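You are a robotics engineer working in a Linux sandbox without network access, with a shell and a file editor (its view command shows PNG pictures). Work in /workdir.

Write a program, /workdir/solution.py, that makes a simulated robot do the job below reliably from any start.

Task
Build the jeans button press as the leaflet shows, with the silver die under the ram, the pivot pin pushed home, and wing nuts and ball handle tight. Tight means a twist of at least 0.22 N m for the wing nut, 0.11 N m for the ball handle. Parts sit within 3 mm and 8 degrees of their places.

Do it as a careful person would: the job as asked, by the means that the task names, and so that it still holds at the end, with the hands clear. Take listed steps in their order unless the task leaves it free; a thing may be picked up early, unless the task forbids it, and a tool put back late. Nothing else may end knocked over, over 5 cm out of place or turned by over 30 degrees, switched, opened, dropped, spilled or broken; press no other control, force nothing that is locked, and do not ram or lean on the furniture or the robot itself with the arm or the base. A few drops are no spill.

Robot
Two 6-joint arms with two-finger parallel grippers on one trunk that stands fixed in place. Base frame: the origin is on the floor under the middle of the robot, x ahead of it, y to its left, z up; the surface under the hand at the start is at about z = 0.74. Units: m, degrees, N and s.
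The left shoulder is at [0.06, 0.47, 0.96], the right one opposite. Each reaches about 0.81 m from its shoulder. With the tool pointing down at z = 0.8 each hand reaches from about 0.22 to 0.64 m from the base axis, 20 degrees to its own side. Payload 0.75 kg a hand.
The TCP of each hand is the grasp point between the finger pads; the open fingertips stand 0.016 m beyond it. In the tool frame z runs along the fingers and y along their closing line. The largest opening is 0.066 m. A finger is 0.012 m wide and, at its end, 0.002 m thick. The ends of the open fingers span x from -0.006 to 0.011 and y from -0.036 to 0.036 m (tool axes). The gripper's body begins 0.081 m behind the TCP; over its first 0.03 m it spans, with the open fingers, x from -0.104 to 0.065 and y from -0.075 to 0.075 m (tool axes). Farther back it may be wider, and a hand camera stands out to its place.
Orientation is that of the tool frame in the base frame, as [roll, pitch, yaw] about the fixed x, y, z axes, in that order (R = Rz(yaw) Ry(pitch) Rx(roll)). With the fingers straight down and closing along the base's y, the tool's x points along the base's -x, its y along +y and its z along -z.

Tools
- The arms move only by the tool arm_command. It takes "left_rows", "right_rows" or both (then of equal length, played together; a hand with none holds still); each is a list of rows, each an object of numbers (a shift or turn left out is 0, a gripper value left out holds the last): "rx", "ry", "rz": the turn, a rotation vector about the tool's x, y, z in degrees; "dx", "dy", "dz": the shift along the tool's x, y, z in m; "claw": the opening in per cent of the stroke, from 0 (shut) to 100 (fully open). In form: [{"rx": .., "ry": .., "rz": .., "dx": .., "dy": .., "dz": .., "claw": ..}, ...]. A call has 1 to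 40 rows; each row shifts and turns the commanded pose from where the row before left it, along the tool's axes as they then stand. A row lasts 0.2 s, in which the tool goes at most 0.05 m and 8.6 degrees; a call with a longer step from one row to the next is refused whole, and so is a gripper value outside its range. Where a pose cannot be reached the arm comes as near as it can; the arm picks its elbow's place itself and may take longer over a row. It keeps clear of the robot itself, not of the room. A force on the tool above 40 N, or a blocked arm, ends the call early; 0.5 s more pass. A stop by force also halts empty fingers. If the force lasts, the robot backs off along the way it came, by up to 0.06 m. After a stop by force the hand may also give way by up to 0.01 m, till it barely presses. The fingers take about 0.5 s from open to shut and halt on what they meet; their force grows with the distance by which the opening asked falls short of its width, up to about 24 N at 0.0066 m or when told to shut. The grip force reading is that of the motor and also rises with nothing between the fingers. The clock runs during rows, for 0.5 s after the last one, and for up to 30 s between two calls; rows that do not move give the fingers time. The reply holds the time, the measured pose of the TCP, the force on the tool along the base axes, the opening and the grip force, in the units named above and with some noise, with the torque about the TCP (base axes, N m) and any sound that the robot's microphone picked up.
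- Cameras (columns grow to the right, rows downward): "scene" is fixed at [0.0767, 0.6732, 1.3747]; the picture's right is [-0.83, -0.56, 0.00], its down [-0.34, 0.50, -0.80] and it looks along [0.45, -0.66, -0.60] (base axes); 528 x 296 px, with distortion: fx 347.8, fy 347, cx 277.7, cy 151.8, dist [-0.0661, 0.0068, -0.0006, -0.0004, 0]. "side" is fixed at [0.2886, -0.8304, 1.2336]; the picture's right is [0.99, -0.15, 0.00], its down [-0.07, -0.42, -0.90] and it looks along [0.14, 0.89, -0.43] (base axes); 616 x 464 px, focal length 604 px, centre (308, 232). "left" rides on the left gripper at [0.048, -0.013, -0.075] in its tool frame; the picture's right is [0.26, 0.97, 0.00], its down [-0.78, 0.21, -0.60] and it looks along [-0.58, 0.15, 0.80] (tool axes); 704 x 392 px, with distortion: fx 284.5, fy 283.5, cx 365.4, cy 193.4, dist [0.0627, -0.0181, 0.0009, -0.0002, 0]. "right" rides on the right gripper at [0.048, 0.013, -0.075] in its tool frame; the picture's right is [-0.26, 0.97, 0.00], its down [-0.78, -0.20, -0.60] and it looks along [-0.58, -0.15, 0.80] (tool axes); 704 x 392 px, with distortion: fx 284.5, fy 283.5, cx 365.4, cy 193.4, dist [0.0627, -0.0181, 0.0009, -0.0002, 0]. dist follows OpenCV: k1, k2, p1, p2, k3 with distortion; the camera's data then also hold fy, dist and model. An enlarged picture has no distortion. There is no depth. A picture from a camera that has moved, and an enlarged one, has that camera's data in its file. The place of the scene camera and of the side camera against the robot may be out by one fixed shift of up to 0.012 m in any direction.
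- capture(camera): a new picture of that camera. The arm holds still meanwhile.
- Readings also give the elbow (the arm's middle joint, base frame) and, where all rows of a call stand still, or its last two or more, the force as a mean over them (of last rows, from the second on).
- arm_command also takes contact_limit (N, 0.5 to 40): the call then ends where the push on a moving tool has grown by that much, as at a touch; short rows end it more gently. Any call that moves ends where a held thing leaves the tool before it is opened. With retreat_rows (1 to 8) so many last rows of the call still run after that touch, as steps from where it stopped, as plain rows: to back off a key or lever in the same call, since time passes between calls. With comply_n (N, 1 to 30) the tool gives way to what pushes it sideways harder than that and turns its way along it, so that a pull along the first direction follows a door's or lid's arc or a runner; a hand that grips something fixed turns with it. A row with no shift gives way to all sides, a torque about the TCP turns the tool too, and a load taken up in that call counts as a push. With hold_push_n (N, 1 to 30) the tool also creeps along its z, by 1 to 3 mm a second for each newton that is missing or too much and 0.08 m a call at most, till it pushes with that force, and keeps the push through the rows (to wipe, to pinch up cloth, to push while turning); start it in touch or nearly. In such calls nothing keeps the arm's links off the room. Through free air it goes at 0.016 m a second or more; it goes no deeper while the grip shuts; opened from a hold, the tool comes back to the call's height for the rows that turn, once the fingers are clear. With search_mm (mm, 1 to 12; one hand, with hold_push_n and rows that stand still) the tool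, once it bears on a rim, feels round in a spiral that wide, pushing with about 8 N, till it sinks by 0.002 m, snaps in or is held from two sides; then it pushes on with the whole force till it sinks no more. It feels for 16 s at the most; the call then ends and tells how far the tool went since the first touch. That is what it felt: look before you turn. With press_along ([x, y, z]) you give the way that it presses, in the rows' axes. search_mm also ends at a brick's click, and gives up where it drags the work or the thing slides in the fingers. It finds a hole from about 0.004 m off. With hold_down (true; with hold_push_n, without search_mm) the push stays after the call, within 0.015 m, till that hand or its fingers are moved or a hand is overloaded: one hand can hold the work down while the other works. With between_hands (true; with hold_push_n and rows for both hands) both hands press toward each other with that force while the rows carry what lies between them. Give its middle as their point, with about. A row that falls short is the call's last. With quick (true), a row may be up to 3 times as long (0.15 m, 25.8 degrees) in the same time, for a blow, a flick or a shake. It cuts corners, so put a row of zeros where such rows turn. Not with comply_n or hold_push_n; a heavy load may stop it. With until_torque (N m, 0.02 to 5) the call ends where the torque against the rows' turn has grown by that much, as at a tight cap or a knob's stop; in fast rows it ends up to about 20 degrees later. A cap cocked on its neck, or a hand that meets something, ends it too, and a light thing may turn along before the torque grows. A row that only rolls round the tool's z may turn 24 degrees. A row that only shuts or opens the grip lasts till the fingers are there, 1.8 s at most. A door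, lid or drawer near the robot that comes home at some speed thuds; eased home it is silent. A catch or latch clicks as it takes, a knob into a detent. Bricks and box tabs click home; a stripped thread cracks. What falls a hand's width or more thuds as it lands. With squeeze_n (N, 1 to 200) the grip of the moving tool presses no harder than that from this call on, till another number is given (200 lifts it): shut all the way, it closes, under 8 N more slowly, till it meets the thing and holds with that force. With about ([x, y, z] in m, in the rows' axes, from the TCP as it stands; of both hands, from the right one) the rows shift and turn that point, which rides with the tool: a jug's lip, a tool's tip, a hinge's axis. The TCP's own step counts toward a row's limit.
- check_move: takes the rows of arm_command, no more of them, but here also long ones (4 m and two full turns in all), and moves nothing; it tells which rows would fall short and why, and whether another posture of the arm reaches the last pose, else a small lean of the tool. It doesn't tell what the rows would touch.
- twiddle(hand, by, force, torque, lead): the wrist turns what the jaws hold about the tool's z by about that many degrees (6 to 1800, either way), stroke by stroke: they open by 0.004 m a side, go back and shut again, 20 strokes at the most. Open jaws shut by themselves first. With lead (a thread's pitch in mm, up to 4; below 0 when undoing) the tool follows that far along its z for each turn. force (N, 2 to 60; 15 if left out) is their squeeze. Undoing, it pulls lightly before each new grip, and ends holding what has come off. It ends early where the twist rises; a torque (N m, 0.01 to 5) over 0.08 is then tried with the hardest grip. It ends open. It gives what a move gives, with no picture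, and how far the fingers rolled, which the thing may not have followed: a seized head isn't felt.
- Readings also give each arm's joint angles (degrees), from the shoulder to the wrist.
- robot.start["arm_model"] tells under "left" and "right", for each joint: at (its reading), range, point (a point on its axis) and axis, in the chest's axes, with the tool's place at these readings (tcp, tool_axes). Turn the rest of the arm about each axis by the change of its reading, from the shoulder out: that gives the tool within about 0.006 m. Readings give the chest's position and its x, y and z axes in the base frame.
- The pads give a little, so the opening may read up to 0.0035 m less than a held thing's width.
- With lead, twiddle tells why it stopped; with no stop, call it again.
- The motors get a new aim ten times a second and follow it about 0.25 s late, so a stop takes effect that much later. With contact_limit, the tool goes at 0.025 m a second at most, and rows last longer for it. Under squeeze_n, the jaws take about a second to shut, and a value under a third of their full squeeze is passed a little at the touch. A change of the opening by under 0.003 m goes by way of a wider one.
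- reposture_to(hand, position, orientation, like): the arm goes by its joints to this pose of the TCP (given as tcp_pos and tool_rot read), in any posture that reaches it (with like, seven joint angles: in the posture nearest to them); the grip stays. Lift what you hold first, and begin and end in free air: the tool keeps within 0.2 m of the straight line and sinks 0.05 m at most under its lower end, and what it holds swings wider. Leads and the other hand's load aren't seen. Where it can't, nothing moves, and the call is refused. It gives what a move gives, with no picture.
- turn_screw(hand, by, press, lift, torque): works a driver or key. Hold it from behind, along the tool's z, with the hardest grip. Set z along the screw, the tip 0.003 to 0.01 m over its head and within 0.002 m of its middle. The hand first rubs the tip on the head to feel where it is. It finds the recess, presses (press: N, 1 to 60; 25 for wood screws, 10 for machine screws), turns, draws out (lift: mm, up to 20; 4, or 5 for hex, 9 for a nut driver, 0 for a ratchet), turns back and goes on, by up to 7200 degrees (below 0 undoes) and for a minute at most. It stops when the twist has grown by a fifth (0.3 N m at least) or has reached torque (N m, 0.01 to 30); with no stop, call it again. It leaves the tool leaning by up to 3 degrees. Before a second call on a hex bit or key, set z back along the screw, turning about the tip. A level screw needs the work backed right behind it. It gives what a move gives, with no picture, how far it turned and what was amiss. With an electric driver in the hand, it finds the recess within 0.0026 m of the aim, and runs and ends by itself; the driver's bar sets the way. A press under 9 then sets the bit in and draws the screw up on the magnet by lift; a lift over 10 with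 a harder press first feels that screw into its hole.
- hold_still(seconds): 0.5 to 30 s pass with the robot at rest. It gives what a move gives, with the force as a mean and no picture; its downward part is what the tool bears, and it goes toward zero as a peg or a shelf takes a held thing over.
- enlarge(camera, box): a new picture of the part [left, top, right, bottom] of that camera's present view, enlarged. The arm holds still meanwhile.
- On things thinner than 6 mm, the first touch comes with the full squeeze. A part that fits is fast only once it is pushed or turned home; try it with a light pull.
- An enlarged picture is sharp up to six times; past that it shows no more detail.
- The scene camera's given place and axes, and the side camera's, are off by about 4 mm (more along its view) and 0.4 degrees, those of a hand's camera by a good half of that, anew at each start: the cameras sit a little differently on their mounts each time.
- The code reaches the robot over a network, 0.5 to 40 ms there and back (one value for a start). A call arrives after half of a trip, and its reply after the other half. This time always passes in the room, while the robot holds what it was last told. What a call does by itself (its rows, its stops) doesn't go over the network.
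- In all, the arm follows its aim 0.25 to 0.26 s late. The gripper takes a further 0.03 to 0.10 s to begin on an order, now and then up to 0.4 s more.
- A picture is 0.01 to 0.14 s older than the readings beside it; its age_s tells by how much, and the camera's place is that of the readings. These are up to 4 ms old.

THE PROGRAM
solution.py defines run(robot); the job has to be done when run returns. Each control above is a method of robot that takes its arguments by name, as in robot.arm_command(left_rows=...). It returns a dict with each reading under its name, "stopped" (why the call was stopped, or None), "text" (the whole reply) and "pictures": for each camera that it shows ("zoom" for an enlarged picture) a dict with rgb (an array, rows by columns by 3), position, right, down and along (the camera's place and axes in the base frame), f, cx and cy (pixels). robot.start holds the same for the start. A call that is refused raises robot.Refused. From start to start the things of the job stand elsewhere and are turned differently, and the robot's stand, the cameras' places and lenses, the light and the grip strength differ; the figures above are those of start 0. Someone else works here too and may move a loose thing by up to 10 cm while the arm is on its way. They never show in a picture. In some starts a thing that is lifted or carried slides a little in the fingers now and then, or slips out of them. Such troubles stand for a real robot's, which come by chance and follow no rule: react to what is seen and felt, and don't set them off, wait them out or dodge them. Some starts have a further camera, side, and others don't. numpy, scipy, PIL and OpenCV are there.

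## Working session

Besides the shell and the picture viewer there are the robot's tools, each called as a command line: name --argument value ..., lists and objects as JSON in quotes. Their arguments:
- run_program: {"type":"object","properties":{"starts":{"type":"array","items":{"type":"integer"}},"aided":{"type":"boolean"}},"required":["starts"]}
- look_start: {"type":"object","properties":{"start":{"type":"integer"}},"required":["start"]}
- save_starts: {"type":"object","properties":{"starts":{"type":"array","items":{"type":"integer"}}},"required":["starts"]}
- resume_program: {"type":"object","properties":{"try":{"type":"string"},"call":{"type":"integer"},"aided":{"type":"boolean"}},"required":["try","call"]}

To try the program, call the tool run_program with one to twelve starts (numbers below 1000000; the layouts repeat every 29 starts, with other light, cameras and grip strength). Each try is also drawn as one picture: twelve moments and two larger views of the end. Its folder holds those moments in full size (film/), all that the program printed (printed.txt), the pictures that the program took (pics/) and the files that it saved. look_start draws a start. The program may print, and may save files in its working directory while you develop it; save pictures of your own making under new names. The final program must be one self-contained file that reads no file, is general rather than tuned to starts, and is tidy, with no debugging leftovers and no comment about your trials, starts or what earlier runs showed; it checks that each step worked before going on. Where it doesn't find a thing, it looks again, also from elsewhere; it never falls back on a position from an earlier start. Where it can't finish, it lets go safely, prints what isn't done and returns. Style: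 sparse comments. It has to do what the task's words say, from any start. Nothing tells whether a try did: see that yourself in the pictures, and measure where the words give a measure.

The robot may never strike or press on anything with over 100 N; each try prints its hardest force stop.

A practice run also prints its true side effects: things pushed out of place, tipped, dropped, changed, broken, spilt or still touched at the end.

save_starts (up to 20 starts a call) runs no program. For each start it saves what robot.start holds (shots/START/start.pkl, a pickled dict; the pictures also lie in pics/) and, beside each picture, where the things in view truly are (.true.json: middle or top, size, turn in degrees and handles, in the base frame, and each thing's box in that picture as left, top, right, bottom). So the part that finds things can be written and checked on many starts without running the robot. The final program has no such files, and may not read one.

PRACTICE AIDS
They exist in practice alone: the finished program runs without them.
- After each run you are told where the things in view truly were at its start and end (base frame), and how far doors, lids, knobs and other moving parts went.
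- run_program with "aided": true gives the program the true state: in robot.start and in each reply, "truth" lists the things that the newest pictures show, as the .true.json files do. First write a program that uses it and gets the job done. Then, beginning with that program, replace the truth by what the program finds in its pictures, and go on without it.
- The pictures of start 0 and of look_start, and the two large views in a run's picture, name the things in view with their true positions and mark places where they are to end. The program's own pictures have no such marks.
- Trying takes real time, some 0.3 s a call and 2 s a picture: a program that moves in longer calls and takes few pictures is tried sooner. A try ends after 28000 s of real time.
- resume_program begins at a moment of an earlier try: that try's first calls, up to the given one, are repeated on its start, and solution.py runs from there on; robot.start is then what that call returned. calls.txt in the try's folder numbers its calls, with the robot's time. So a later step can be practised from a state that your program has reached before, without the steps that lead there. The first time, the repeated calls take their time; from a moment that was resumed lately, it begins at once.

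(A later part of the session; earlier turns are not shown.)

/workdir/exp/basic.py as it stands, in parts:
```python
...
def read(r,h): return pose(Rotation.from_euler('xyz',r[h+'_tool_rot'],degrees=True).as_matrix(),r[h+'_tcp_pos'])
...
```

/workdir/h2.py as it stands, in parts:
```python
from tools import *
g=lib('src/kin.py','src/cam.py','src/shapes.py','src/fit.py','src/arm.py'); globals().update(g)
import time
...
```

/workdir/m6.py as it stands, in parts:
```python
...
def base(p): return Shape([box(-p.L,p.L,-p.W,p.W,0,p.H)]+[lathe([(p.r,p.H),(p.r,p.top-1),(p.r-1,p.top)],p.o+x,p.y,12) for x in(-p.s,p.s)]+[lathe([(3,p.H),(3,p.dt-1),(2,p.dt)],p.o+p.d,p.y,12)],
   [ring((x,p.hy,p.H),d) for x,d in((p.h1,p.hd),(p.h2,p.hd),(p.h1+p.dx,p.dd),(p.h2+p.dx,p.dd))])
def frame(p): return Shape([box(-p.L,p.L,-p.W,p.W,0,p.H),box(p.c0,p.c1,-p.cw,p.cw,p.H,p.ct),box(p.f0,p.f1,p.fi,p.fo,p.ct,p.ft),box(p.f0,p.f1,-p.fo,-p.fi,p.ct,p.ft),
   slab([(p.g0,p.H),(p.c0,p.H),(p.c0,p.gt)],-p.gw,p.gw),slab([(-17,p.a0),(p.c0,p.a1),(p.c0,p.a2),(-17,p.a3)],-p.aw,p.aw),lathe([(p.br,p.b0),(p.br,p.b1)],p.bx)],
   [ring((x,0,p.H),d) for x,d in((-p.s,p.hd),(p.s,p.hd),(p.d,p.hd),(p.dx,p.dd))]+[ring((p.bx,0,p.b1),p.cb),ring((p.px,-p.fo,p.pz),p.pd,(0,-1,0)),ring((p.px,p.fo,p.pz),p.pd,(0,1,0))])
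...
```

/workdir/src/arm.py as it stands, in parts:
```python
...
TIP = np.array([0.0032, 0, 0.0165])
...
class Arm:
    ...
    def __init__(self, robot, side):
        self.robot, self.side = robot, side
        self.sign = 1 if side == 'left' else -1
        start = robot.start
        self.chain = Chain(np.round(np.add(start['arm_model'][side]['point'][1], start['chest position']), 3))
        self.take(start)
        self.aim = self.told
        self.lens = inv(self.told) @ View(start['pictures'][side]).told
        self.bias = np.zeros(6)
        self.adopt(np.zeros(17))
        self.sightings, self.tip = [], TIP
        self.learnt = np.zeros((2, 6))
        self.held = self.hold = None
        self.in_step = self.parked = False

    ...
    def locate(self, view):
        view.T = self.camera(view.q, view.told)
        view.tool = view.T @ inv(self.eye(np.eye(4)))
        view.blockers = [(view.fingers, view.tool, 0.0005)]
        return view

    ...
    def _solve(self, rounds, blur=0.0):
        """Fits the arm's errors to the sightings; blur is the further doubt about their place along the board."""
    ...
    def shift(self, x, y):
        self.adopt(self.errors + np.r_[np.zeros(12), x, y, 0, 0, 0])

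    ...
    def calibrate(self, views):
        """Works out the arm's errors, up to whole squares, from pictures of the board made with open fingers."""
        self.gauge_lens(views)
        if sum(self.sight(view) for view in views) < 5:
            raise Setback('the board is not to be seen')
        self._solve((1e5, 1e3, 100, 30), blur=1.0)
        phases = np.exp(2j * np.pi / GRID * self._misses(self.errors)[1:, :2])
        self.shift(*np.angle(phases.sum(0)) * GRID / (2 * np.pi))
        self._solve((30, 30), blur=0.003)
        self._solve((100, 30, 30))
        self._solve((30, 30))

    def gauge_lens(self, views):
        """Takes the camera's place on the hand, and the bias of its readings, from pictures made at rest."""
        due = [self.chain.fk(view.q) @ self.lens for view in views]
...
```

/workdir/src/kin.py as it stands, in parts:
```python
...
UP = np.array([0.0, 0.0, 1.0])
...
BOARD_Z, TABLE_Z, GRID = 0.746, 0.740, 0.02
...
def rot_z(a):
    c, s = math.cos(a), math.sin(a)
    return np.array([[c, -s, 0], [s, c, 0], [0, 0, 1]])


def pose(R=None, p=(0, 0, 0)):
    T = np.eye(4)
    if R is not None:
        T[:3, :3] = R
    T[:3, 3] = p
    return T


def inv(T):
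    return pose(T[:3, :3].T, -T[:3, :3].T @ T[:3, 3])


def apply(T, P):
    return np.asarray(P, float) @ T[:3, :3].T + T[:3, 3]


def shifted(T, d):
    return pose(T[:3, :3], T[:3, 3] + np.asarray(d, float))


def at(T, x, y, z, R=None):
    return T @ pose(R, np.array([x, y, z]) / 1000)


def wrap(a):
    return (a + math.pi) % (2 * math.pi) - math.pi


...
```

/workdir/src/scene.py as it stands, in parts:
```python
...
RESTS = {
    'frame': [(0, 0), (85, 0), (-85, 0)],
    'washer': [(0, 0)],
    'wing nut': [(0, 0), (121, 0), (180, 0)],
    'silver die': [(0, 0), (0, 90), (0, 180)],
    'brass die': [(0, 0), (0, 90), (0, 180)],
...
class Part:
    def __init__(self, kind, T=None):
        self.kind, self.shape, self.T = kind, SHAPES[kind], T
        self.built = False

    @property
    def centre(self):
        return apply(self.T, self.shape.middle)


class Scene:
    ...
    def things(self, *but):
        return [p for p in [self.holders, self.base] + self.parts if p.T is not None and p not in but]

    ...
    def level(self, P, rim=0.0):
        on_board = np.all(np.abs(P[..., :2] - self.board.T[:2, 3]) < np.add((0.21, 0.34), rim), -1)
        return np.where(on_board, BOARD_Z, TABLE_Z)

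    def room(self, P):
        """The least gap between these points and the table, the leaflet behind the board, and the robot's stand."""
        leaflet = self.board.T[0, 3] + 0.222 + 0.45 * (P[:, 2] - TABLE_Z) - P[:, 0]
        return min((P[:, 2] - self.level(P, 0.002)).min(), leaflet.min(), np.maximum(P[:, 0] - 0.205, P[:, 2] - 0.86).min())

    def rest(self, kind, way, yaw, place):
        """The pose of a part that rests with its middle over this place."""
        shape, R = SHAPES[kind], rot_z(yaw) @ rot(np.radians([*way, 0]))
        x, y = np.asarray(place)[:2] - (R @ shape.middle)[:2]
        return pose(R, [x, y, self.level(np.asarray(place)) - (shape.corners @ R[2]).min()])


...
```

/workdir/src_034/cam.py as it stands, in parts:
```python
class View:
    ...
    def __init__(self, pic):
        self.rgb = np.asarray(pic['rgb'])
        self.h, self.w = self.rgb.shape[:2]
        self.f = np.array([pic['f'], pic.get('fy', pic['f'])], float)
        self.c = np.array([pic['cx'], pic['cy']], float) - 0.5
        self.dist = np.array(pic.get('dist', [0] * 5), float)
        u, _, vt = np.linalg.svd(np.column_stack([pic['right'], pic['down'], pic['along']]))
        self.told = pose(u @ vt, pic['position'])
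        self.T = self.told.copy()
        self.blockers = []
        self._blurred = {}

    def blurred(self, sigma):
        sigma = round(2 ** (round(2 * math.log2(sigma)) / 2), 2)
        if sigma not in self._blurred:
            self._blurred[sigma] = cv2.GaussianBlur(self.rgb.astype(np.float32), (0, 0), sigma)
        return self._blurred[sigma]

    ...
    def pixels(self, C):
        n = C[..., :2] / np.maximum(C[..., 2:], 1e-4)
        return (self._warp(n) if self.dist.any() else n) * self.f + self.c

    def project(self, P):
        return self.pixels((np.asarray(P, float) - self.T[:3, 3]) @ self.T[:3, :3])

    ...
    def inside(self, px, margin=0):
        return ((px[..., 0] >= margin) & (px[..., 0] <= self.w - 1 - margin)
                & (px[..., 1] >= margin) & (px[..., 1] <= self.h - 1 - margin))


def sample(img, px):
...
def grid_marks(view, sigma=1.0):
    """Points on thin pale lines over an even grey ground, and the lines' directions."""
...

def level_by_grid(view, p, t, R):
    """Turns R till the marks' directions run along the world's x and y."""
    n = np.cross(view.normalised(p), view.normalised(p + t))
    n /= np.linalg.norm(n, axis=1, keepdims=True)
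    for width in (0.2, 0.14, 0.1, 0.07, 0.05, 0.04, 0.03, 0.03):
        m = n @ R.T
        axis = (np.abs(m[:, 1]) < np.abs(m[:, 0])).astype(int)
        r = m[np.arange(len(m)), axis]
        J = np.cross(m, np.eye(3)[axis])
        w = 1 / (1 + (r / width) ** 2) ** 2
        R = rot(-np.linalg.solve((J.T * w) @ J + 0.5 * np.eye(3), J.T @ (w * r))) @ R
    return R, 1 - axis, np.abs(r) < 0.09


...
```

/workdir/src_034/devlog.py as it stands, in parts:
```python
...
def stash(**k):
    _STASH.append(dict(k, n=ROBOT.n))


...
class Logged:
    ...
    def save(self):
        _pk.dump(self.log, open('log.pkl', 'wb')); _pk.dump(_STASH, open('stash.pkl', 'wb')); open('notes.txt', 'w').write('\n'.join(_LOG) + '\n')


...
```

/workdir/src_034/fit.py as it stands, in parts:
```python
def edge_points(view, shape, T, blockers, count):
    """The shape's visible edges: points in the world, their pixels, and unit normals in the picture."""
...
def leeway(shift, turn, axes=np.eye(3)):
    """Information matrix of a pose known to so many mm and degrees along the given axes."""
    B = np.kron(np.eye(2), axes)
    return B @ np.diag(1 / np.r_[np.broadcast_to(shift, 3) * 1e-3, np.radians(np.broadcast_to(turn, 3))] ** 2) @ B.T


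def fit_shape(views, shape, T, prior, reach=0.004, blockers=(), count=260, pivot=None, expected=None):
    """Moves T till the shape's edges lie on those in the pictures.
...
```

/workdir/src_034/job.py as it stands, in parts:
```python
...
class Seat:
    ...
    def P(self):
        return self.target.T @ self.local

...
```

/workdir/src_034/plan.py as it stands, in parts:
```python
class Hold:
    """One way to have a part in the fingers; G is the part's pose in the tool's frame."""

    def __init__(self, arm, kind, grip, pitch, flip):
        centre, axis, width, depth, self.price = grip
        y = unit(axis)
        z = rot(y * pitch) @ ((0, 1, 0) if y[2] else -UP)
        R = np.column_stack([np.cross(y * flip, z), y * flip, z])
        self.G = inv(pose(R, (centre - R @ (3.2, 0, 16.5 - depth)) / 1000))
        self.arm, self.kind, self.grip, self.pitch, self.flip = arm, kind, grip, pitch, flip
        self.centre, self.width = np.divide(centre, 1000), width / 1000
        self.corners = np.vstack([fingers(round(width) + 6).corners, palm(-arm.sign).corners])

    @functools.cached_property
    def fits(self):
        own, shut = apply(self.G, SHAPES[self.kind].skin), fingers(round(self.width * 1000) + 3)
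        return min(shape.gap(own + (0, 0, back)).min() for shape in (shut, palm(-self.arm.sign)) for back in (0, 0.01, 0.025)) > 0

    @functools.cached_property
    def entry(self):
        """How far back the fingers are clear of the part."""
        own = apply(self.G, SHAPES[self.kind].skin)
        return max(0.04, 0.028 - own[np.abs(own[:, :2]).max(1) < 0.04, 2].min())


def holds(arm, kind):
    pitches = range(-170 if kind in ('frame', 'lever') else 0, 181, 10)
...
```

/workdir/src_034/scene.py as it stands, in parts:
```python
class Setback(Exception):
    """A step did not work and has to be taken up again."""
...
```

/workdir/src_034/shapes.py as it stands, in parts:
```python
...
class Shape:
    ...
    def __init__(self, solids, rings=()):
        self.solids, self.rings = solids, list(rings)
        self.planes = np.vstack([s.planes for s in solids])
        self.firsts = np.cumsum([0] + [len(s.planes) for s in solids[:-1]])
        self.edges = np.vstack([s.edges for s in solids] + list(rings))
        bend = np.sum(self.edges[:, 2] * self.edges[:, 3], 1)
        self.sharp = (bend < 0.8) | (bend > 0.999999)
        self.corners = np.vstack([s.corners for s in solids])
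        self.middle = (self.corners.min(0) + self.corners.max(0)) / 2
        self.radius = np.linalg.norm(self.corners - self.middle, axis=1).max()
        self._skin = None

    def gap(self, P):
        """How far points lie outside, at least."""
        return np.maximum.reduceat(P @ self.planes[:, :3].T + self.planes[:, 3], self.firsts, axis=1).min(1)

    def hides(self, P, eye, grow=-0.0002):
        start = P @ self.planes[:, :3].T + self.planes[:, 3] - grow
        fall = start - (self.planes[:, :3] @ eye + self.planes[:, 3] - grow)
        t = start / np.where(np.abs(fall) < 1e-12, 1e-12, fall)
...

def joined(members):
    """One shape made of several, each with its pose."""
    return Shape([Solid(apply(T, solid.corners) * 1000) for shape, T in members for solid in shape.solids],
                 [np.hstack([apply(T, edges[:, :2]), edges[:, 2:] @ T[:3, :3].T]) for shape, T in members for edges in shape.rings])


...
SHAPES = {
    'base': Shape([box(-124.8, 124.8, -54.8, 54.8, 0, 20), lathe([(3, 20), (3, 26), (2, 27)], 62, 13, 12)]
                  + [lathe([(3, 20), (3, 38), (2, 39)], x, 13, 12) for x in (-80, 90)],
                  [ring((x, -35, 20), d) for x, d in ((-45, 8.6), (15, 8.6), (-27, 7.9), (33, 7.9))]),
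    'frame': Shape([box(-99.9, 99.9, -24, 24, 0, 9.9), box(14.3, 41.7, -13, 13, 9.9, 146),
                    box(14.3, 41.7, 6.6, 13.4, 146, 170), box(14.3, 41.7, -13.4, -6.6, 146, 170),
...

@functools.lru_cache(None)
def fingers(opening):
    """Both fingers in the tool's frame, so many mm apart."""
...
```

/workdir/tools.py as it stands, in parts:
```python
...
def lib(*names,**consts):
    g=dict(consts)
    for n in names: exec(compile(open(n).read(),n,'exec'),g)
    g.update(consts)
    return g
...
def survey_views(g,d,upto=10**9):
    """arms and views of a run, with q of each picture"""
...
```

```bash
cd /workdir && cat > src/find.py <<'E'


TINTS = {'frame': 'green', 'lever': 'red'}
AREA = (0.25, 0.52)


def over(value, low, high):
    return np.clip((value - low) / (high - low), 0, 1)


def tints(rgb):
    """How surely each pixel has each of the colours that tell things apart."""
    rgb = rgb.astype(np.float32)
    r, g, b = np.moveaxis(rgb / (rgb.mean(-1, keepdims=True) + 6), -1, 0)
    red = over(r - g, 0.65, 0.9)
    return {'green': over(g - r, 0.2, 0.4), 'red': red, 'brass': over(g - b, 0.6, 0.85) * (1 - red),
            'orange': over(r - b, 0.3, 0.7) * (1 - red), 'grey': 1 - over(np.abs(r - b), 0.12, 0.25)}


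def tint_maps(views, tint):
    return [(view, cv2.GaussianBlur(tints(view.rgb)[tint], (0, 0), 1.5), (view.rgb.max(2) > 45) & ~covered(view, view.blockers)) for view in views]


def covered(view, things):
    """The pixels behind which these things lie."""
    mask = np.zeros((view.h, view.w), np.uint8)
    for shape, T, _ in things:
        for solid in shape.solids:
            C = apply(inv(view.T) @ T, solid.corners)
            C = np.vstack([C[:, None] + (C - C[:, None]) * k / 8 for k in range(8)]).reshape(-1, 3) if C[:, 2].min() < 0.01 else C
            px = view.pixels(C[C[:, 2] >= 0.01])
            if len(px) > 2:
                cv2.fillConvexPoly(mask, cv2.convexHull(np.clip(px, -2e4, 2e4).astype(np.int32)), 1)
    return cv2.dilate(mask, np.ones((9, 9), np.uint8)) > 0


def shown(maps, P):
    """The mean of the maps over the views that show these points, and the number of those views."""
    total, seen = np.zeros(P.shape[:-1]), np.zeros(P.shape[:-1])
    for view, values, valid in maps:
        px = view.project(P)
        u, v = np.moveaxis(np.clip(np.round(px), 0, (view.w - 1, view.h - 1)).astype(int), -1, 0)
        valid = view.inside(px) & valid[v, u]
        total, seen = total + values[v, u] * valid, seen + valid
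    return total / (seen + 0.2), seen


def vote(maps, inner, outer, places, yaws):
    """The place and turn at which the inner points show the maps' colour and the outer points do not."""
    shares = np.array([shown(maps, places[:, None] + np.vstack([inner, outer]) @ rot_z(yaw).T)[0] for yaw in yaws])
    score = shares[..., :len(inner)].mean(2) - shares[..., len(inner):].mean(2)
    turn, place = np.unravel_index(score.argmax(), score.shape)
    return places[place], yaws[turn], score.max()


def lattice(centre, half, step, z=BOARD_Z):
    xs, ys = (np.arange(-h, h + step / 2, step) + c for c, h in zip(centre, np.broadcast_to(half, 2)))
    return np.stack(np.meshgrid(xs, ys, z, indexing='ij'), -1).reshape(-1, 3)


def border(x, y, z=0.0):
    """Points round a rectangle with these half sides."""
    return np.array([(x * a, y * b, z) for t in np.linspace(-1, 1, 9) for a, b in ((t, 1), (t, -1), (1, t), (-1, t))])


def spot_base(views):
    """Roughly where the base lies."""
    maps = tint_maps(views, 'orange')
    inner, outer = lattice((0, 0), (0.11, 0.044), 0.022, 0.02), np.vstack([border(0.145, 0.075, 0.01), border(0.17, 0.1)])
    place, yaw, _ = vote(maps, inner, outer, lattice((0.48, 0), (0.16, 0.3), 0.02), np.radians(range(-180, 0, 30)))
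    place, yaw, score = vote(maps, inner, outer, lattice(place, 0.024, 0.004), yaw + np.radians(range(-15, 16, 3)))
    if score < 0.12:
        raise Setback('the base is not to be seen')
    return pose(rot_z(yaw), place)


def find_base(views):
    fits = []
    rough = spot_base(views)
    for turn in (0, math.pi):
        T = fit_shape(views, SHAPES['base'], rough @ pose(rot_z(turn)), leeway((8, 8, 0.1), (0.02, 0.02, 4)), 0.012)[0]
        fits.append(fit_shape(views, SHAPES['base'], T, leeway((3, 3, 0.1), (0.02, 0.02, 2)), 0.003))
    T, share, _ = max(fits, key=lambda fit: fit[1])
    note('base', T[:3, 3] * 1e3, [round(f[1], 2) for f in fits])
    if share < 0.35:
        raise Setback('the base is not to be seen')
    return T


def find_board(views, near):
    """The board, whose middle lies on a grid line one way and between two the other way."""
    places = lattice((np.round(near[:2] / GRID) + (0.5, 0)) * GRID, 0.12, GRID)
    return pose(None, vote(tint_maps(views, 'grey'), border(0.2, 0.33), border(0.22, 0.35, TABLE_Z - BOARD_Z), places, [0])[0])


def find_tinted(scene, views, part):
    """The pose of the frame or the lever, found by its colour, or None."""
    maps = tint_maps(views, TINTS[part.kind])
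    cells = lattice(scene.board.T[:2, 3], AREA, 0.006)
    cells[:, 2] = scene.support(cells) + 0.008
    cells = cells[shown(maps, cells)[0] > 0.55]
    if len(cells) < 8:
        return None
    fits, blockers = [], [(other.shape, other.T, -0.0002) for other in scene.things(part)]
    for way in RESTS[part.kind]:
        lying = shifted(scene.rest(part.kind, way, 0, (0, 0)), -UP * scene.support(np.zeros(3)))
        skin = apply(lying, part.shape.skin)
        inner, outer = skin[::len(skin) // 50], border(*(np.abs(skin[:, :2]).max(0) + 0.012))
        place, yaw = np.median(cells, 0), 0
        for half, step, yaws in ((0.06, 0.012, range(0, 360, 12)), (0.012, 0.003, range(-9, 10, 3))):
            places = lattice(place, half, step)
            places[:, 2] = scene.support(places)
            place, yaw, score = vote(maps, inner, outer, places, yaw + np.radians(yaws))
        for turn in (0, math.pi):
            T = scene.rest(part.kind, way, yaw + turn, place)
            T = fit_shape(views, part.shape, T, leeway((5, 5, 3), 3), 0.009, blockers, 200)[0]
            fits.append(fit_shape(views, part.shape, T, leeway((2, 2, 1), 1), 0.003, blockers, 200))
        note(part.kind, way, score, [round(f[1], 2) for f in fits[-2:]])
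    T, share, _ = max(fits, key=lambda fit: fit[1])
    return T if share > 0.4 else None
E
python - <<'E'
import re
s=open('/workdir/src/scene.py').read()
s=s.replace('''    def room(self, P):''','''    def support(self, P):
        """The height of what a thing at these places would lie on."""
        z = self.level(P)
        for part in [self.holders, self.base] + [self.frame] * self.frame.built:
            local = np.abs(apply(inv(part.T), P)[..., None, :2] - part.shape.decks[:, :2]) < part.shape.decks[:, 2:4]
            z = np.maximum(z, (local.all(-1) * (part.T[2, 3] + part.shape.decks[:, 4])).max(-1))
        return z

    def room(self, P):''')
s=s.replace("self.level(np.asarray(place)) - (shape.corners","self.support(np.r_[place[:2], BOARD_Z]) - (shape.corners")
open('/workdir/src/scene.py','w').write(s)
s=open('/workdir/src/shapes.py').read()
s=s.replace('''        self._skin = None

    def gap''','''        self._skin = None

    @functools.cached_property
    def decks(self):
        """The middle, half sides and height of each body that stands on the ground."""
        spans = [(s.corners.min(0), s.corners.max(0)) for s in self.solids]
        return np.array([[*(low + high)[:2] / 2, *(high - low)[:2] / 2, high[2]] for low, high in spans if low[2] < 0.001])

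    def gap''')
s=s.replace('''        self._skin = None

    @functools''','''
    @functools''')
old=s[s.index("    @property\n    def skin"):s.index("def joined")]
new='''    @functools.cached_property
    def skin(self):
        step = 0.003 if self.radius < 0.06 else 0.005
        points = [self.corners]
        for tri in np.vstack([s.triangles for s in self.solids]):
            n = int(np.linalg.norm(tri - np.roll(tri, 1, 0), axis=1).max() / step) + 1
            i, j = np.triu_indices(n + 1)
            points.append(np.column_stack([i, j - i, n - j]) / n @ tri)
        points = np.vstack(points)
        return points[np.unique(np.round(points / step), axis=0, return_index=True)[1]]


'''
s=s.replace(old,new)
open('/workdir/src/shapes.py','w').write(s)
E
cat > f1.py <<'E'
"""calibrate the 035 surveys, cache the result"""
from tools import *
import time
def note(*a): print('  ',*a)
g=lib(*[f'src/{n}.py' for n in 'kin cam shapes fit arm scene plan find'.split()],note=note); globals().update(g)
for s in map(int,sys.argv[1:]):
    t=time.time(); d=f'runs/035_start{s}'
    arms,views,truth,start=survey_views(g,d)
    Ts=[]
    for a in arms.values():
        own=[v for v in views if v.arm is a]; a.calibrate(own)
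        Ts.append(find_base([a.locate(v) for v in own if v.dist.any()]))
    a.shift(*np.round((Ts[0]-Ts[1])[:2,3]/GRID)*GRID); [v.arm.locate(v) for v in views]
    sc=Scene(); sc.base.T=Ts[0]; wide=[v for v in views if v.dist.any()]
    sc.board.T=sc.holders.T=find_board(wide,Ts[0][:3,3])
    print(s,[len(a.sightings) for a in arms.values()],'tie',np.round((Ts[0]-Ts[1])[:3,3]*1e3,1),'board',np.round((sc.board.T-Ts[0])[:3,3]*1e3,1),round(time.time()-t,1))
    off=(Ts[0][:3,3]-[t for t in truth if t['name']=='press base'][0]['centre'])*(1,1,0)
    for p,n in ((sc.frame,'press frame'),(sc.parts[10],'press lever')):
        t=time.time(); p.T=find_tinted(sc,wide,p); tr=[t for t in truth if t['name']==n][0]
        print('  ',n,None if p.T is None else (np.round((p.centre-off-tr['centre'])*1e3,1),round(np.degrees(wrap(np.arctan2(p.T[1,0],p.T[0,0])-np.radians(tr['yaw']))),1),round(np.degrees(np.arccos(p.T[2,2])),1),tr['tilt']),round(time.time()-t,1))
    pickle.dump(dict(arms={k:(a.errors,a.lens,a.bias) for k,a in arms.items()},off=off,parts=[p.T for p in (sc.board,sc.base,sc.frame,sc.parts[10])]),open(f'tmp/cal35_{s}.pkl','wb'))
E
(python f1.py 5 6 7 8 9 10 > tmp/a.txt 2>&1 &  python f1.py 11 13 14 15 17 18 > tmp/b.txt 2>&1; wait); cat tmp/a.txt tmp/b.txt
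```

```text
   base [ 487.39701264 -119.81574674  746.06647408] [0.84, 0.77]
   base [ 487.43670866 -119.84944454  746.03110985] [0.82, 0.69]
5 [13, 17] tie [-0.  0.  0.] board [ 2.6 -0.2 -0.1] 7.2
   frame (0, 0) 0.6860734949098661 [0.71, 0.49]
   frame (85, 0) 0.4248639271177567 [0.08, 0.06]
   frame (-85, 0) 0.4607899743610291 [0.2, 0.12]
   press frame (array([-0.5, -0.3, -0. ]), np.float64(-0.2), np.float64(0.3), 0) 2.9
   lever (0, 0) 0.6117541872533417 [0.78, 0.65]
   lever (90, 0) 0.5492454146415476 [0.4, 0.45]
   lever (-90, 0) 0.5611187451982635 [0.37, 0.44]
   press lever (array([-0.5,  0.4,  0.6]), np.float64(-0.0), np.float64(0.8), 0) 2.3
   base [527.37464637  40.18725797 746.02009827] [0.77, 0.66]
   base [527.33610035  20.13871448 746.0719392 ] [0.78, 0.68]
6 [13, 17] tie [ 0.  20.  -0.1] board [ 2.6 -0.2 -0. ] 8.1
   frame (0, 0) 0.7711173204407109 [0.69, 0.45]
   frame (85, 0) 0.576083131886943 [0.23, 0.11]
   frame (-85, 0) 0.5668937881469355 [0.18, 0.13]
   press frame (array([-0.5,  0.4,  0.3]), np.float64(-0.3), np.float64(0.4), 0) 3.8
   lever (0, 0) 0.680157183949584 [0.74, 0.68]
   lever (90, 0) 0.6062003686736658 [0.41, 0.37]
   lever (-90, 0) 0.5915480802509214 [0.37, 0.45]
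   press lever (array([ 0.9,  0. , -1.1]), np.float64(0.7), np.float64(5.4), 0) 3.5
   base [427.48510411  79.97567594 745.98249039] [0.84, 0.75]
   base [427.42595891  80.13900955 746.00267627] [0.75, 0.65]
7 [17, 18] tie [ 0.1 -0.2 -0. ] board [-17.5 100.    0. ] 6.8
   frame (0, 0) 0.680799770409092 [0.67, 0.44]
   frame (85, 0) 0.4328208990036462 [0.08, 0.08]
   frame (-85, 0) 0.41985027043852113 [0.09, 0.09]
   press frame (array([-1.1,  1.1,  0.1]), np.float64(-0.5), np.float64(0.2), 0) 3.3
   lever (0, 0) 0.5869587546151351 [0.73, 0.54]
   lever (90, 0) 0.5272911665296933 [0.42, 0.35]
   lever (-90, 0) 0.521924105994496 [0.38, 0.48]
   press lever (array([-0.5,  0.5,  0.1]), np.float64(-0.4), np.float64(0.8), 0) 3.7
   base [487.44407028  20.17703229 745.9623424 ] [0.75, 0.69]
   base [487.24444545  20.14893708 746.08266575] [0.79, 0.69]
8 [19, 18] tie [ 0.2  0.  -0.1] board [ 2.6 -0.2  0. ] 6.5
   frame (0, 0) 0.5749269478896962 [0.74, 0.48]
   frame (85, 0) 0.3968255072928687 [0.13, 0.12]
   frame (-85, 0) 0.411879504692973 [0.07, 0.08]
   press frame (array([ 0.1, -0.4, -0.4]), np.float64(-0.1), np.float64(3.3), 3) 3.5
   lever (0, 0) 0.452403369064283 [0.74, 0.62]
   lever (90, 0) 0.42008905678499164 [0.38, 0.46]
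   lever (-90, 0) 0.42719991056699647 [0.4, 0.42]
   press lever (array([-0.2,  0.1, -0.1]), np.float64(-0.1), np.float64(0.6), 0) 3.9
   base [515.90587773 -59.84237486 746.02575857] [0.4, 0.38]
   base [527.25786628 -59.84859416 746.04290066] [0.83, 0.68]
9 [17, 18] tie [-11.4   0.   -0. ] board [14.1 -0.2 -0. ] 6.5
   frame (0, 0) 0.647097987087935 [0.71, 0.48]
   frame (85, 0) 0.4501004412602057 [0.1, 0.07]
   frame (-85, 0) 0.4526514025076474 [0.17, 0.12]
   press frame (array([-8.7,  0.5, -0.1]), np.float64(0.2), np.float64(0.3), 0) 3.3
   lever (0, 0) 0.30862236361101153 [0.39, 0.53]
   lever (90, 0) 0.38640246784975907 [0.41, 0.35]
   lever (-90, 0) 0.36343950565647654 [0.29, 0.35]
   press lever (array([9.7, 5. , 0.6]), np.float64(0.1), np.float64(0.5), 0) 3.2
   base [487.34231281  40.44413495 745.99525802] [0.81, 0.7]
   base [467.21802297  20.31592989 746.04940208] [0.79, 0.68]
10 [17, 18] tie [20.1 20.1 -0.1] board [ 2.7 -0.4  0. ] 6.3
   frame (0, 0) 0.7378356178700963 [0.73, 0.49]
   frame (85, 0) 0.5681215683205889 [0.18, 0.15]
   frame (-85, 0) 0.5000239620709208 [0.19, 0.17]
   press frame (array([-0.6, -0.3, -0. ]), np.float64(-0.2), np.float64(0.2), 0) 3.7
   lever (0, 0) 0.6280774461701901 [0.71, 0.8]
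   lever (90, 0) 0.5869662377403869 [0.46, 0.47]
   lever (-90, 0) 0.5825191087752767 [0.52, 0.44]
   press lever (array([ 0.7,  0. , -1.3]), np.float64(0.8), np.float64(5.3), 0) 3.1
   base [ 467.35605527 -119.60525225  746.05283877] [0.8, 0.7]
   base [ 487.43576618 -119.91332104  746.02809138] [0.82, 0.77]
11 [17, 15] tie [-20.1   0.3   0. ] board [ 2.6 -0.4 -0.1] 7.6
   frame (0, 0) 0.6973045461204207 [0.68, 0.52]
   frame (85, 0) 0.4761450744959861 [0.21, 0.08]
   frame (-85, 0) 0.47228690083677843 [0.23, 0.07]
   press frame (array([-0.3,  0.1, -0.4]), np.float64(-0.2), np.float64(0.4), 0) 3.4
   lever (0, 0) 0.5984827716245273 [0.58, 0.78]
   lever (90, 0) 0.5484022544008742 [0.42, 0.41]
   lever (-90, 0) 0.5425347830670051 [0.36, 0.4]
   press lever (array([ 0.2, -0.1, -0. ]), np.float64(-0.3), np.float64(1.5), 0) 3.6
   base [ 472.61024922 -120.21342977  745.93854964] [0.34, 0.33]
Traceback (most recent call last):
  File "/workdir/f1.py", line 12, in <module>
    Ts.append(find_base([a.locate(v) for v in own if v.dist.any()]))
              ~~~~~~~~~^^^^^^^^^^^^^^^^^^^^^^^^^^^^^^^^^^^^^^^^^^^^
  File "src/find.py", line 86, in find_base
    raise Setback('the base is not to be seen')
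Setback: the base is not to be seen
```

```bash
cd /workdir && cat > f2.py <<'E'
from tools import *
g=lib(*[f'src/{n}.py' for n in 'kin cam shapes fit arm scene plan find'.split()]); globals().update(g)
ims=[]
for s in (5,7,9,13,14,17):
    arms,views,truth,start=survey_views(g,f'runs/035_start{s}')
    for a in arms.values():
        out=[]
        for v in [v for v in views if v.arm is a][:15:2]:
            p,t=grid_marks(v); c=np.median(sample(v.blurred(1),p+3.5*t[:,::-1]*(1,-1)),0); out.append(c)
        print(s,a.side,np.round(np.array(out).mean(1)),np.round(np.median(np.array(out)/np.array(out).mean(1,keepdims=True),0),2))
    ims.append([v for v in views if v.arm.side=='left'][9].rgb)
Image.fromarray(np.vstack([np.hstack(ims[k:k+2]) for k in (0,2,4)])).save('tmp/m.png')
E
python f2.py
```

```text
5 left [ 49. 109.  90.  45. 115.  94.  59. 105.] [0.96 1.   1.04]
5 right [100. 117.  45.  92. 112. 127. 101. 130.] [0.95 1.   1.05]
7 left [ 61. 111. 111.  59. 102. 118. 103. 116.] [0.9  1.   1.11]
7 right [110. 115.  59. 102. 114. 110. 120. 119.] [0.93 0.99 1.08]
9 left [ 39.  63.  59.  42.  66.  88.  84. 102.] [0.99 1.   1.  ]
9 right [ 43. 102.  52.  49. 106. 114.  93. 124.] [0.91 1.   1.08]
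13 left [ 39. 121.  53.  42. 105. 107.  67. 115.] [0.94 0.99 1.07]
13 right [ 37.  86.  39.  40.  86. 113.  55.  47.] [0.97 1.   1.04]
14 left [ 62. 148. 145.  57. 154. 149. 100. 149.] [0.93 1.01 1.06]
14 right [114. 136. 102. 101. 134. 132. 132. 143.] [0.97 1.   1.03]
17 left [109. 134. 139. 109. 129. 141. 114. 140.] [1.02 0.99 0.99]
17 right [ 85. 151. 102. 103. 136. 147. 106. 132.] [0.97 1.   1.02]
```

View /workdir/tmp/m.png

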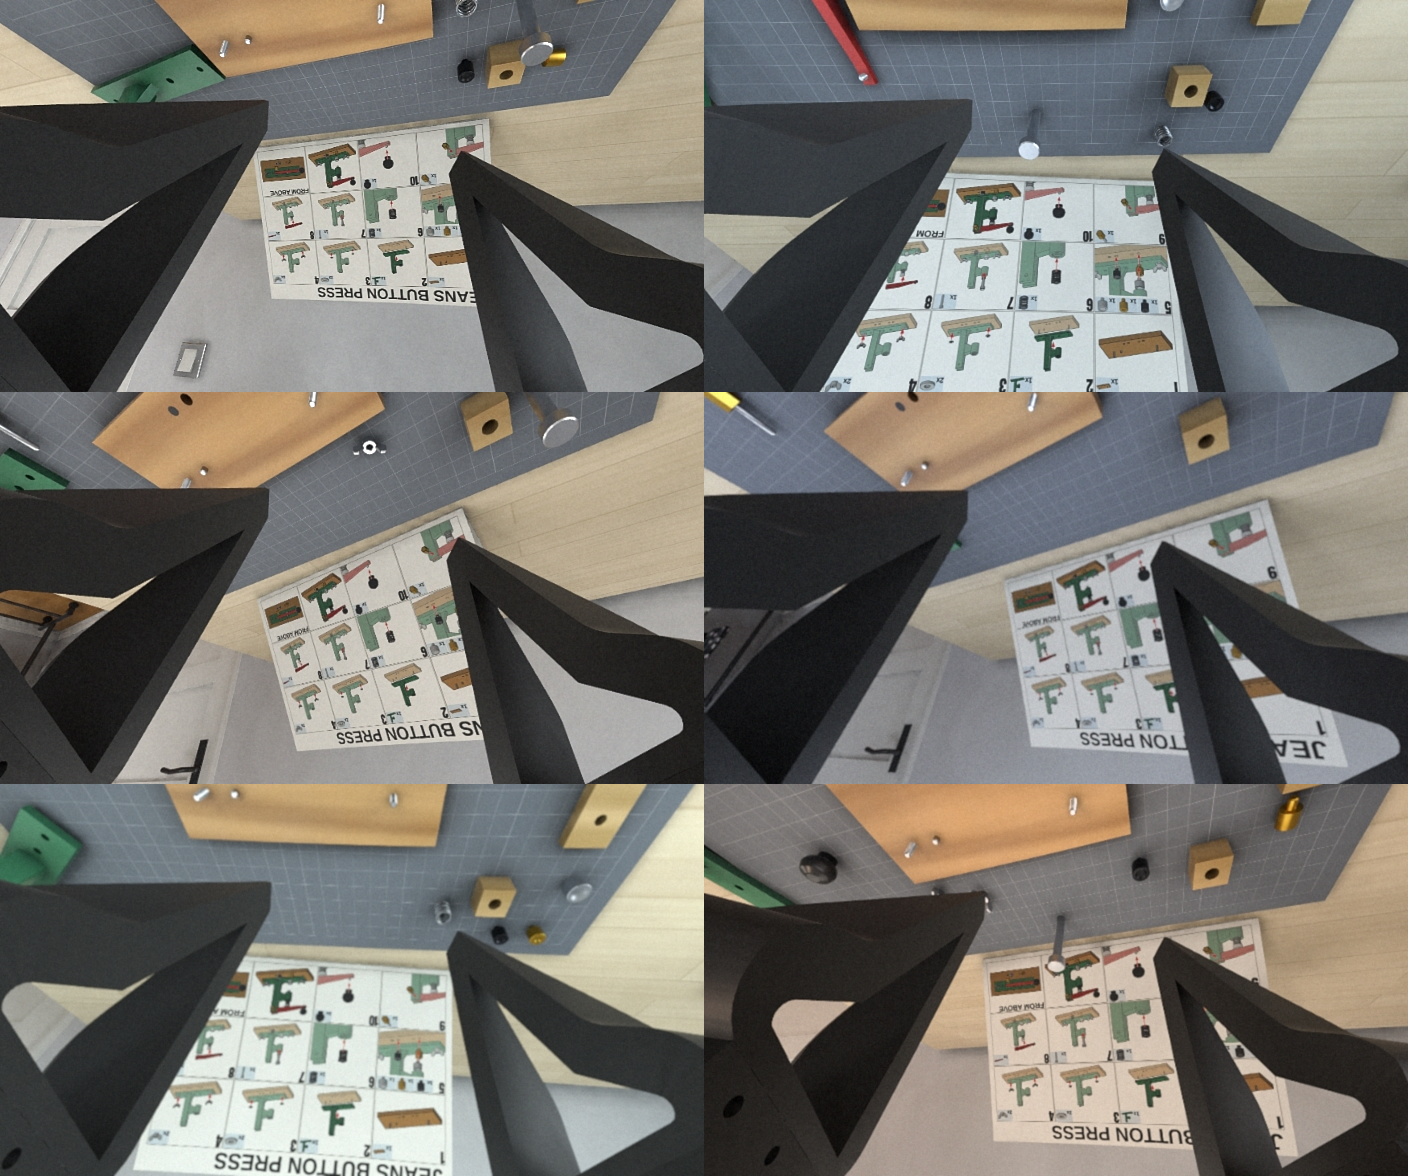

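```bash
cd /workdir && python - <<'E'
s=open('src/cam.py').read()
s=s.replace("        self.blockers = []\n","        self.blockers, self.grey = [], np.full(3, 110.0)\n")
open('src/cam.py','w').write(s)
s=open('src/arm.py').read()
s=s.replace("self.sightings, self.tip = [], TIP","self.sightings, self.tip, self.grey = [], TIP, np.full(3, 110.0)")
s=s.replace("        view.blockers = [(view.fingers, view.tool, 0.0005)]\n","        view.blockers, view.grey = [(view.fingers, view.tool, 0.0005)], self.grey\n")
s=s.replace('''        self._solve((30, 30))

    def gauge_lens''','''        self._solve((30, 30))
        self.grey = np.median(np.vstack([ground_colours(view) for view in views if not view.dist.any()]), 0)

    def gauge_lens''')
open('src/arm.py','w').write(s)
s=open('src/cam.py').read()
s=s.replace('''def level_by_grid''','''def ground_colours(view):
    p, t = grid_marks(view)
    colours = sample(view.blurred(1), p + 3.5 * t[:, ::-1] * (1, -1))
    return colours[colours.mean(1) > 65]


def level_by_grid''')
open('src/cam.py','w').write(s)
s=open('src/find.py').read()
a,b=s.index('def tints'),s.index('def covered')
s=s[:a]+'''def tints(rgb, grey):
    """How surely each pixel has each of the colours that tell things apart."""
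    rgb = rgb.astype(np.float32) / grey
    level = rgb.mean(-1)
    r, g, b = np.moveaxis(rgb, -1, 0) / (level + 0.05)
    red = over(r - g, 0.7, 1.0)
    return {'green': over(g - r, 0.2, 0.4), 'red': red, 'brass': over(g - b, 0.55, 0.8) * (1 - red), 'black': 1 - over(level, 0.4, 0.55),
            'orange': over(r - b, 0.3, 0.7) * (1 - red), 'grey': 1 - over(np.abs(r - b), 0.12, 0.25)}


def tint_maps(views, tint):
    return [(view, cv2.GaussianBlur(tints(view.rgb, view.grey)[tint], (0, 0), 1.5), (view.rgb.max(2) > 45) & ~covered(view, view.blockers))
            for view in views]


'''+s[b:]
a,b=s.index('def spot_base'),s.index('def find_board')
s=s[:a]+'''def spot_base(views):
    """Roughly where the base lies."""
    maps = tint_maps(views, 'orange')
    inner, outer = lattice((0, 0), (0.11, 0.044), 0.022, 0.02), np.vstack([border(0.145, 0.075, 0.01), border(0.17, 0.1)])
    place, yaw, score = vote(maps, inner, outer, lattice((0.48, 0), (0.16, 0.3), 0.02), np.radians(range(-180, 0, 30)))
    if score < 0.1:
        raise Setback('the base is not to be seen')
    inner = np.vstack([inner, border(0.122, 0.052, 0.002), border(0.122, 0.052, 0.02)])
    place, yaw, _ = vote(maps, inner, outer, lattice(place, 0.036, 0.004), yaw + np.radians(range(-15, 16, 3)))
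    return pose(rot_z(yaw), place)


def find_base(views):
    fits, rough = [], spot_base(views)
    for x, y in ((0, 0), (0, 12), (0, -12), (14, 0), (-14, 0)):
        for turn in (0, math.pi):
            T = fit_shape(views, SHAPES['base'], at(rough, x, y, 0, rot_z(turn)), leeway((8, 8, 0.1), (0.02, 0.02, 4)), 0.01)[0]
            fits.append(fit_shape(views, SHAPES['base'], T, leeway((3, 3, 0.1), (0.02, 0.02, 2)), 0.003))
        T, share, _ = max(fits, key=lambda fit: fit[1])
        note('base', T[:3, 3] * 1e3, (T - rough)[:3, 3] * 1e3, [round(f[1], 2) for f in fits])
        if share > 0.6:
            break
    if share < 0.42:
        raise Setback('the base is not to be seen')
    return T


'''+s[b:]
s=s.replace("    fits, blockers = [], [(other","    views = [view for view in views if view.inside(view.project(cells)).mean() > 0.3]\n    fits, blockers = [], [(other")
s=s.replace("leeway((5, 5, 3), 3), 0.009","leeway((5, 5, 3), (2, 2, 3)), 0.009")
s+='''

def gradients(view):
    """The picture's colour gradient as a tensor, so that its strength across any direction can be read off."""
    img = view.blurred(1.0)
    gx, gy = (cv2.Sobel(img, -1, *order, ksize=3) / 8 for order in ((1, 0), (0, 1)))
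    return np.dstack([(gx * gx).sum(2), (gx * gy).sum(2), (gy * gy).sum(2)]) / (img.mean(2, keepdims=True) / 120 + 0.15)


def edge_maps(view):
    """For eight directions: how clear an edge runs across that direction at or near each pixel."""
    xx, xy, yy = np.moveaxis(gradients(view), -1, 0)
    maps = []
    for angle in np.arange(8) * math.pi / 8:
        c, s = math.cos(angle), math.sin(angle)
        across = np.maximum(c * c * xx + 2 * c * s * xy + s * s * yy, 0)
        clear = across / (across + 60 + 8 * np.abs(xx + yy - across))
        maps.append(cv2.GaussianBlur(cv2.dilate(clear, np.ones((3, 3), np.uint8)), (0, 0), 1.2))
    return np.array(maps)


def clutter(scene, view):
    """How thick the edges lie that belong to nothing known, and where that can be told."""
    plain = copy.copy(view)
    plain.rgb, plain._blurred = cv2.morphologyEx(view.rgb, cv2.MORPH_OPEN, np.ones((3, 3), np.uint8)), {}
    xx, _, yy = np.moveaxis(gradients(plain), -1, 0)
    edges = over(np.sqrt(xx + yy), 5, 12)
    things = [(part.shape, part.T, -0.0002) for part in scene.things()]
    hidden = covered(view, view.blockers + [thing for thing in things if thing[0] not in (scene.base.shape, scene.holders.shape)])
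    known = hidden.astype(np.uint8)
    for part in (scene.board, scene.base, scene.holders):
        for u, v in edge_points(view, part.shape, part.T, (), 900)[1].astype(int):
            cv2.circle(known, (u, v), 6, 1, -1)
    return cv2.GaussianBlur(edges * (known == 0), (0, 0), 9), ~hidden


def clutter_spots(scene, views):
    """Places at which the views agree that something unknown lies."""
    cells = lattice(scene.board.T[:2, 3] - (0.008, 0), (0.216, 0.5), 0.004)
    cells[:, 2] = scene.support(cells) + 0.008
    level = shown([(view, *clutter(scene, view)) for view in views], cells)[0].reshape(109, -1).astype(np.float32)
    stash(level=level)
    peaks = np.flatnonzero((level == cv2.dilate(level, np.ones((7, 7), np.uint8))) & (level > 0.03))
    return cells[peaks[np.argsort(-level.flat[peaks])]], np.sort(level.flat[peaks])[::-1]
'''
open('src/find.py','w').write(s)
s=open('f1.py').read()
s=s.replace("(a.errors,a.lens,a.bias)","(a.errors,a.lens,a.bias,a.grey)").replace("p.T=find_tinted(sc,wide,p)","p.T=find_tinted(sc,[v for v in views if not v.dist.any()],p)")
s=s.replace("'board',","'grey',[np.round(a.grey) for a in arms.values()],'board',").replace("def note(*a): print('  ',*a)","np.set_printoptions(precision=1,suppress=True,legacy='1.25')\ndef note(*a): print('  ',*a)")
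open('f1.py','w').write(s)
E
(python f1.py 5 6 7 8 9 10 > tmp/a.txt 2>&1 &  python f1.py 11 13 14 15 17 18 > tmp/b.txt 2>&1; wait); cat tmp/a.txt tmp/b.txt | grep -v "(85\|(-85\|(90\|(-90"
```

```text
   base [ 487.4 -119.8  746. ] [-0.6  0.2 -0. ] [0.84, 0.77]
   base [ 487.4 -119.9  746. ] [-0.6  0.1  0. ] [0.82, 0.7]
5 [13, 17] tie [-0.  0. -0.] grey [array([108., 113., 119.], dtype=float32), array([116., 123., 128.], dtype=float32)] board [ 2.6 -0.2  0. ] 8.4
   frame (0, 0) 0.6402563162392885 [0.67, 0.4]
   press frame (array([-0.6, -0.1, -0. ]), -0.3, 0.2, 0) 3.7
   lever (0, 0) 0.7103005849132388 [0.85, 0.59]
   press lever (array([-0.5,  0.3,  0. ]), -0.0, 0.6, 0) 3.8
   base [527.4  40.2 746. ] [-0.6  0.2  0. ] [0.77, 0.66]
   base [527.3  20.1 746.1] [-0.7  0.1  0.1] [0.78, 0.68]
6 [13, 17] tie [ 0.  20.  -0.1] grey [array([ 98.,  97., 102.], dtype=float32), array([ 98., 102., 107.], dtype=float32)] board [ 2.6 -0.2 -0. ] 8.3
   frame (0, 0) 0.781406174264423 [0.63, 0.39]
   press frame (array([-0.1,  0.1, -0.1]), -0.1, 0.2, 0) 2.8
   lever (0, 0) 0.7395561227593713 [0.78, 0.58]
   press lever (array([ 0.5, -0.1, -1.6]), -0.1, 1.1, 0) 3.3
   base [427.5  80.  746. ] [-0.5 -0.  -0. ] [0.84, 0.75]
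   base [427.4  80.1 746. ] [-0.6  0.1  0. ] [0.75, 0.65]
7 [17, 18] tie [ 0.1 -0.2 -0. ] grey [array([105., 118., 133.], dtype=float32), array([111., 118., 129.], dtype=float32)] board [2.5 0.  0. ] 8.8
   frame (0, 0) 0.7311751791323842 [0.44, 0.67]
   press frame (array([-0.9,  0.8,  0.3]), -0.4, 0.1, 0) 4.1
   lever (0, 0) 0.6257991235367906 [0.79, 0.48]
   press lever (array([-0.5,  0.4, -0. ]), -0.3, 0.7, 0) 4.8
   base [487.4  20.2 746. ] [-0.6  0.2 -0. ] [0.75, 0.69]
   base [487.2  20.1 746.1] [-0.8  0.1  0.1] [0.79, 0.69]
8 [19, 18] tie [ 0.2  0.  -0.1] grey [array([104., 111., 118.], dtype=float32), array([110., 113., 121.], dtype=float32)] board [ 2.6 -0.2  0. ] 9.8
   frame (0, 0) 0.5583355032555228 [0.73, 0.42]
   press frame (array([-0.1, -0.5, -0. ]), 0.0, 3.2, 3) 3.6
   lever (0, 0) 0.4109624731350264 [0.52, 0.79]
   press lever (array([-0.2,  0.1, -0.4]), -0.1, 0.2, 0) 4.1
   base [527.3 -60.  745.9] [-0.7  0.  -0.1] [0.8, 0.68]
   base [527.3 -59.9 746. ] [-0.7  0.1  0. ] [0.83, 0.68]
9 [17, 18] tie [ 0.  -0.1 -0.1] grey [array([106., 109., 114.], dtype=float32), array([104., 114., 124.], dtype=float32)] board [ 2.7 -0.   0.1] 10.2
   frame (0, 0) 0.6333866138661151 [0.79, 0.59]
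   press frame (array([-0.2,  0.6, -0.1]), 0.1, 0.3, 0) 3.4
   lever (0, 0) 0.6118697407827733 [0.57, 0.9]
   press lever (array([ 0.1,  0. , -0.2]), 0.5, 0.5, 0) 3.8
   base [487.3  40.4 746. ] [-0.7  0.4 -0. ] [0.81, 0.7]
   base [467.2  20.3 746.1] [-0.8  0.3  0.1] [0.79, 0.68]
10 [17, 18] tie [20.1 20.1 -0.1] grey [array([ 91.,  96., 100.], dtype=float32), array([ 97., 101., 107.], dtype=float32)] board [ 2.7 -0.4  0. ] 7.1
   frame (0, 0) 0.7107508276656406 [0.67, 0.47]
   press frame (array([-0.8, -0.3, -0.1]), -0.1, 0.1, 0) 3.3
   lever (0, 0) 0.7628240360594511 [0.84, 0.64]
   press lever (array([ 0.2, -0.1, -1.3]), -0.2, 1.1, 0) 3.2
   base [ 467.4 -119.6  746.1] [-0.6  0.4  0.1] [0.8, 0.7]
   base [ 487.4 -119.9  746. ] [-0.6  0.1  0. ] [0.82, 0.77]
11 [17, 15] tie [-20.1   0.3   0. ] grey [array([90., 96., 99.], dtype=float32), array([84., 88., 88.], dtype=float32)] board [ 2.6 -0.4 -0.1] 8.8
   frame (0, 0) 0.5994482731209164 [0.62, 0.7]
   press frame (array([-0.2,  0.2, -0.2]), -0.3, 0.1, 0) 3.3
   lever (0, 0) 0.6776609064696235 [0.6, 0.81]
   press lever (array([ 0.3, -0.3, -0.8]), -0.2, 0.7, 0) 4.6
   base [ 487.3 -119.9  746. ] [-0.7  0.1  0. ] [0.75, 0.66]
   base [ 487.6 -119.9  746. ] [-0.4  0.1  0. ] [0.71, 0.62]
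13 [14, 13] tie [-0.3 -0.  -0. ] grey [array([107., 116., 132.], dtype=float32), array([102., 109., 118.], dtype=float32)] board [ 2.7 -0.1 -0. ] 8.1
   frame (0, 0) 0.6783787720543547 [0.63, 0.38]
   press frame (array([-0.4, -0.1, -0. ]), 0.2, 0.2, 0) 3.1
   lever (0, 0) 0.5974718729511672 [0.58, 0.83]
   press lever (array([ 0.3, -0. , -1.4]), -0.0, 0.6, 0) 4.0
   base [487.6  20.3 746. ] [-0.4  0.3 -0. ] [0.78, 0.74]
   base [487.3  20.3 746. ] [-0.7  0.3  0. ] [0.79, 0.68]
14 [15, 18] tie [ 0.3  0.  -0.1] grey [array([137., 150., 158.], dtype=float32), array([130., 135., 138.], dtype=float32)] board [ 2.4 -0.3  0. ] 8.8
   frame (0, 0) 0.391534934576372 [0.13, 0.13]
   press frame None 3.3
   lever (0, 0) 0.6142812277057937 [0.6, 0.74]
   press lever (array([0.1, 0.2, 0.2]), -0.3, 0.7, 0) 4.9
   base [487.5 120.2 746. ] [-0.5  0.2  0. ] [0.83, 0.72]
   base [467.2 120.4 746.1] [-0.8  0.4  0.1] [0.78, 0.66]
15 [18, 18] tie [20.3 -0.2 -0. ] grey [array([104., 114., 123.], dtype=float32), array([ 90., 103., 113.], dtype=float32)] board [ 2.5 -0.2 -0. ] 10.8
   frame (0, 0) 0.5304472492164536 [0.65, 0.39]
   press frame (array([-0.6,  0.2,  0.4]), 0.0, 2.0, 2) 4.5
   lever (0, 0) 0.6411942581804415 [0.83, 0.59]
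   press lever (array([-0.3,  0.2, -0.3]), 0.2, 0.5, 0) 4.3
   base [ 427.5 -119.9  746. ] [-0.5  0.1 -0. ] [0.78, 0.68]
   base [ 427.5 -119.8  746. ] [-0.5  0.2  0. ] [0.85, 0.75]
17 [20, 18] tie [ 0.1 -0.1 -0. ] grey [array([141., 137., 136.], dtype=float32), array([139., 143., 147.], dtype=float32)] board [ 2.5 -0.1  0. ] 9.4
   frame (0, 0) 0.5454046999934243 [0.53, 0.62]
   press frame (array([ 0.4,  1.3, -0.8]), 179.6, 4.5, 5) 3.7
   lever (0, 0) 0.5523312110980498 [0.55, 0.88]
   press lever (array([-0. ,  0.2, -0.9]), -0.0, 0.3, 0) 4.0
   base [527.1 -19.9 746.1] [-0.9  0.1  0.1] [0.82, 0.73]
   base [527.5 -19.9 745.9] [-0.5  0.1 -0.1] [0.82, 0.72]
18 [20, 18] tie [-0.3 -0.   0.2] grey [array([121., 129., 141.], dtype=float32), array([118., 132., 147.], dtype=float32)] board [ 2.9 -0.1 -0.1] 8.1
   frame (0, 0) 0.5843662970681375 [0.67, 0.45]
   press frame (array([-0.4,  0.5,  0. ]), -0.3, 2.2, 2) 3.3
   lever (0, 0) 0.6435256264500255 [0.81, 0.51]
   press lever (array([0.1, 0.3, 0.2]), -0.4, 0.2, 0) 3.5
```

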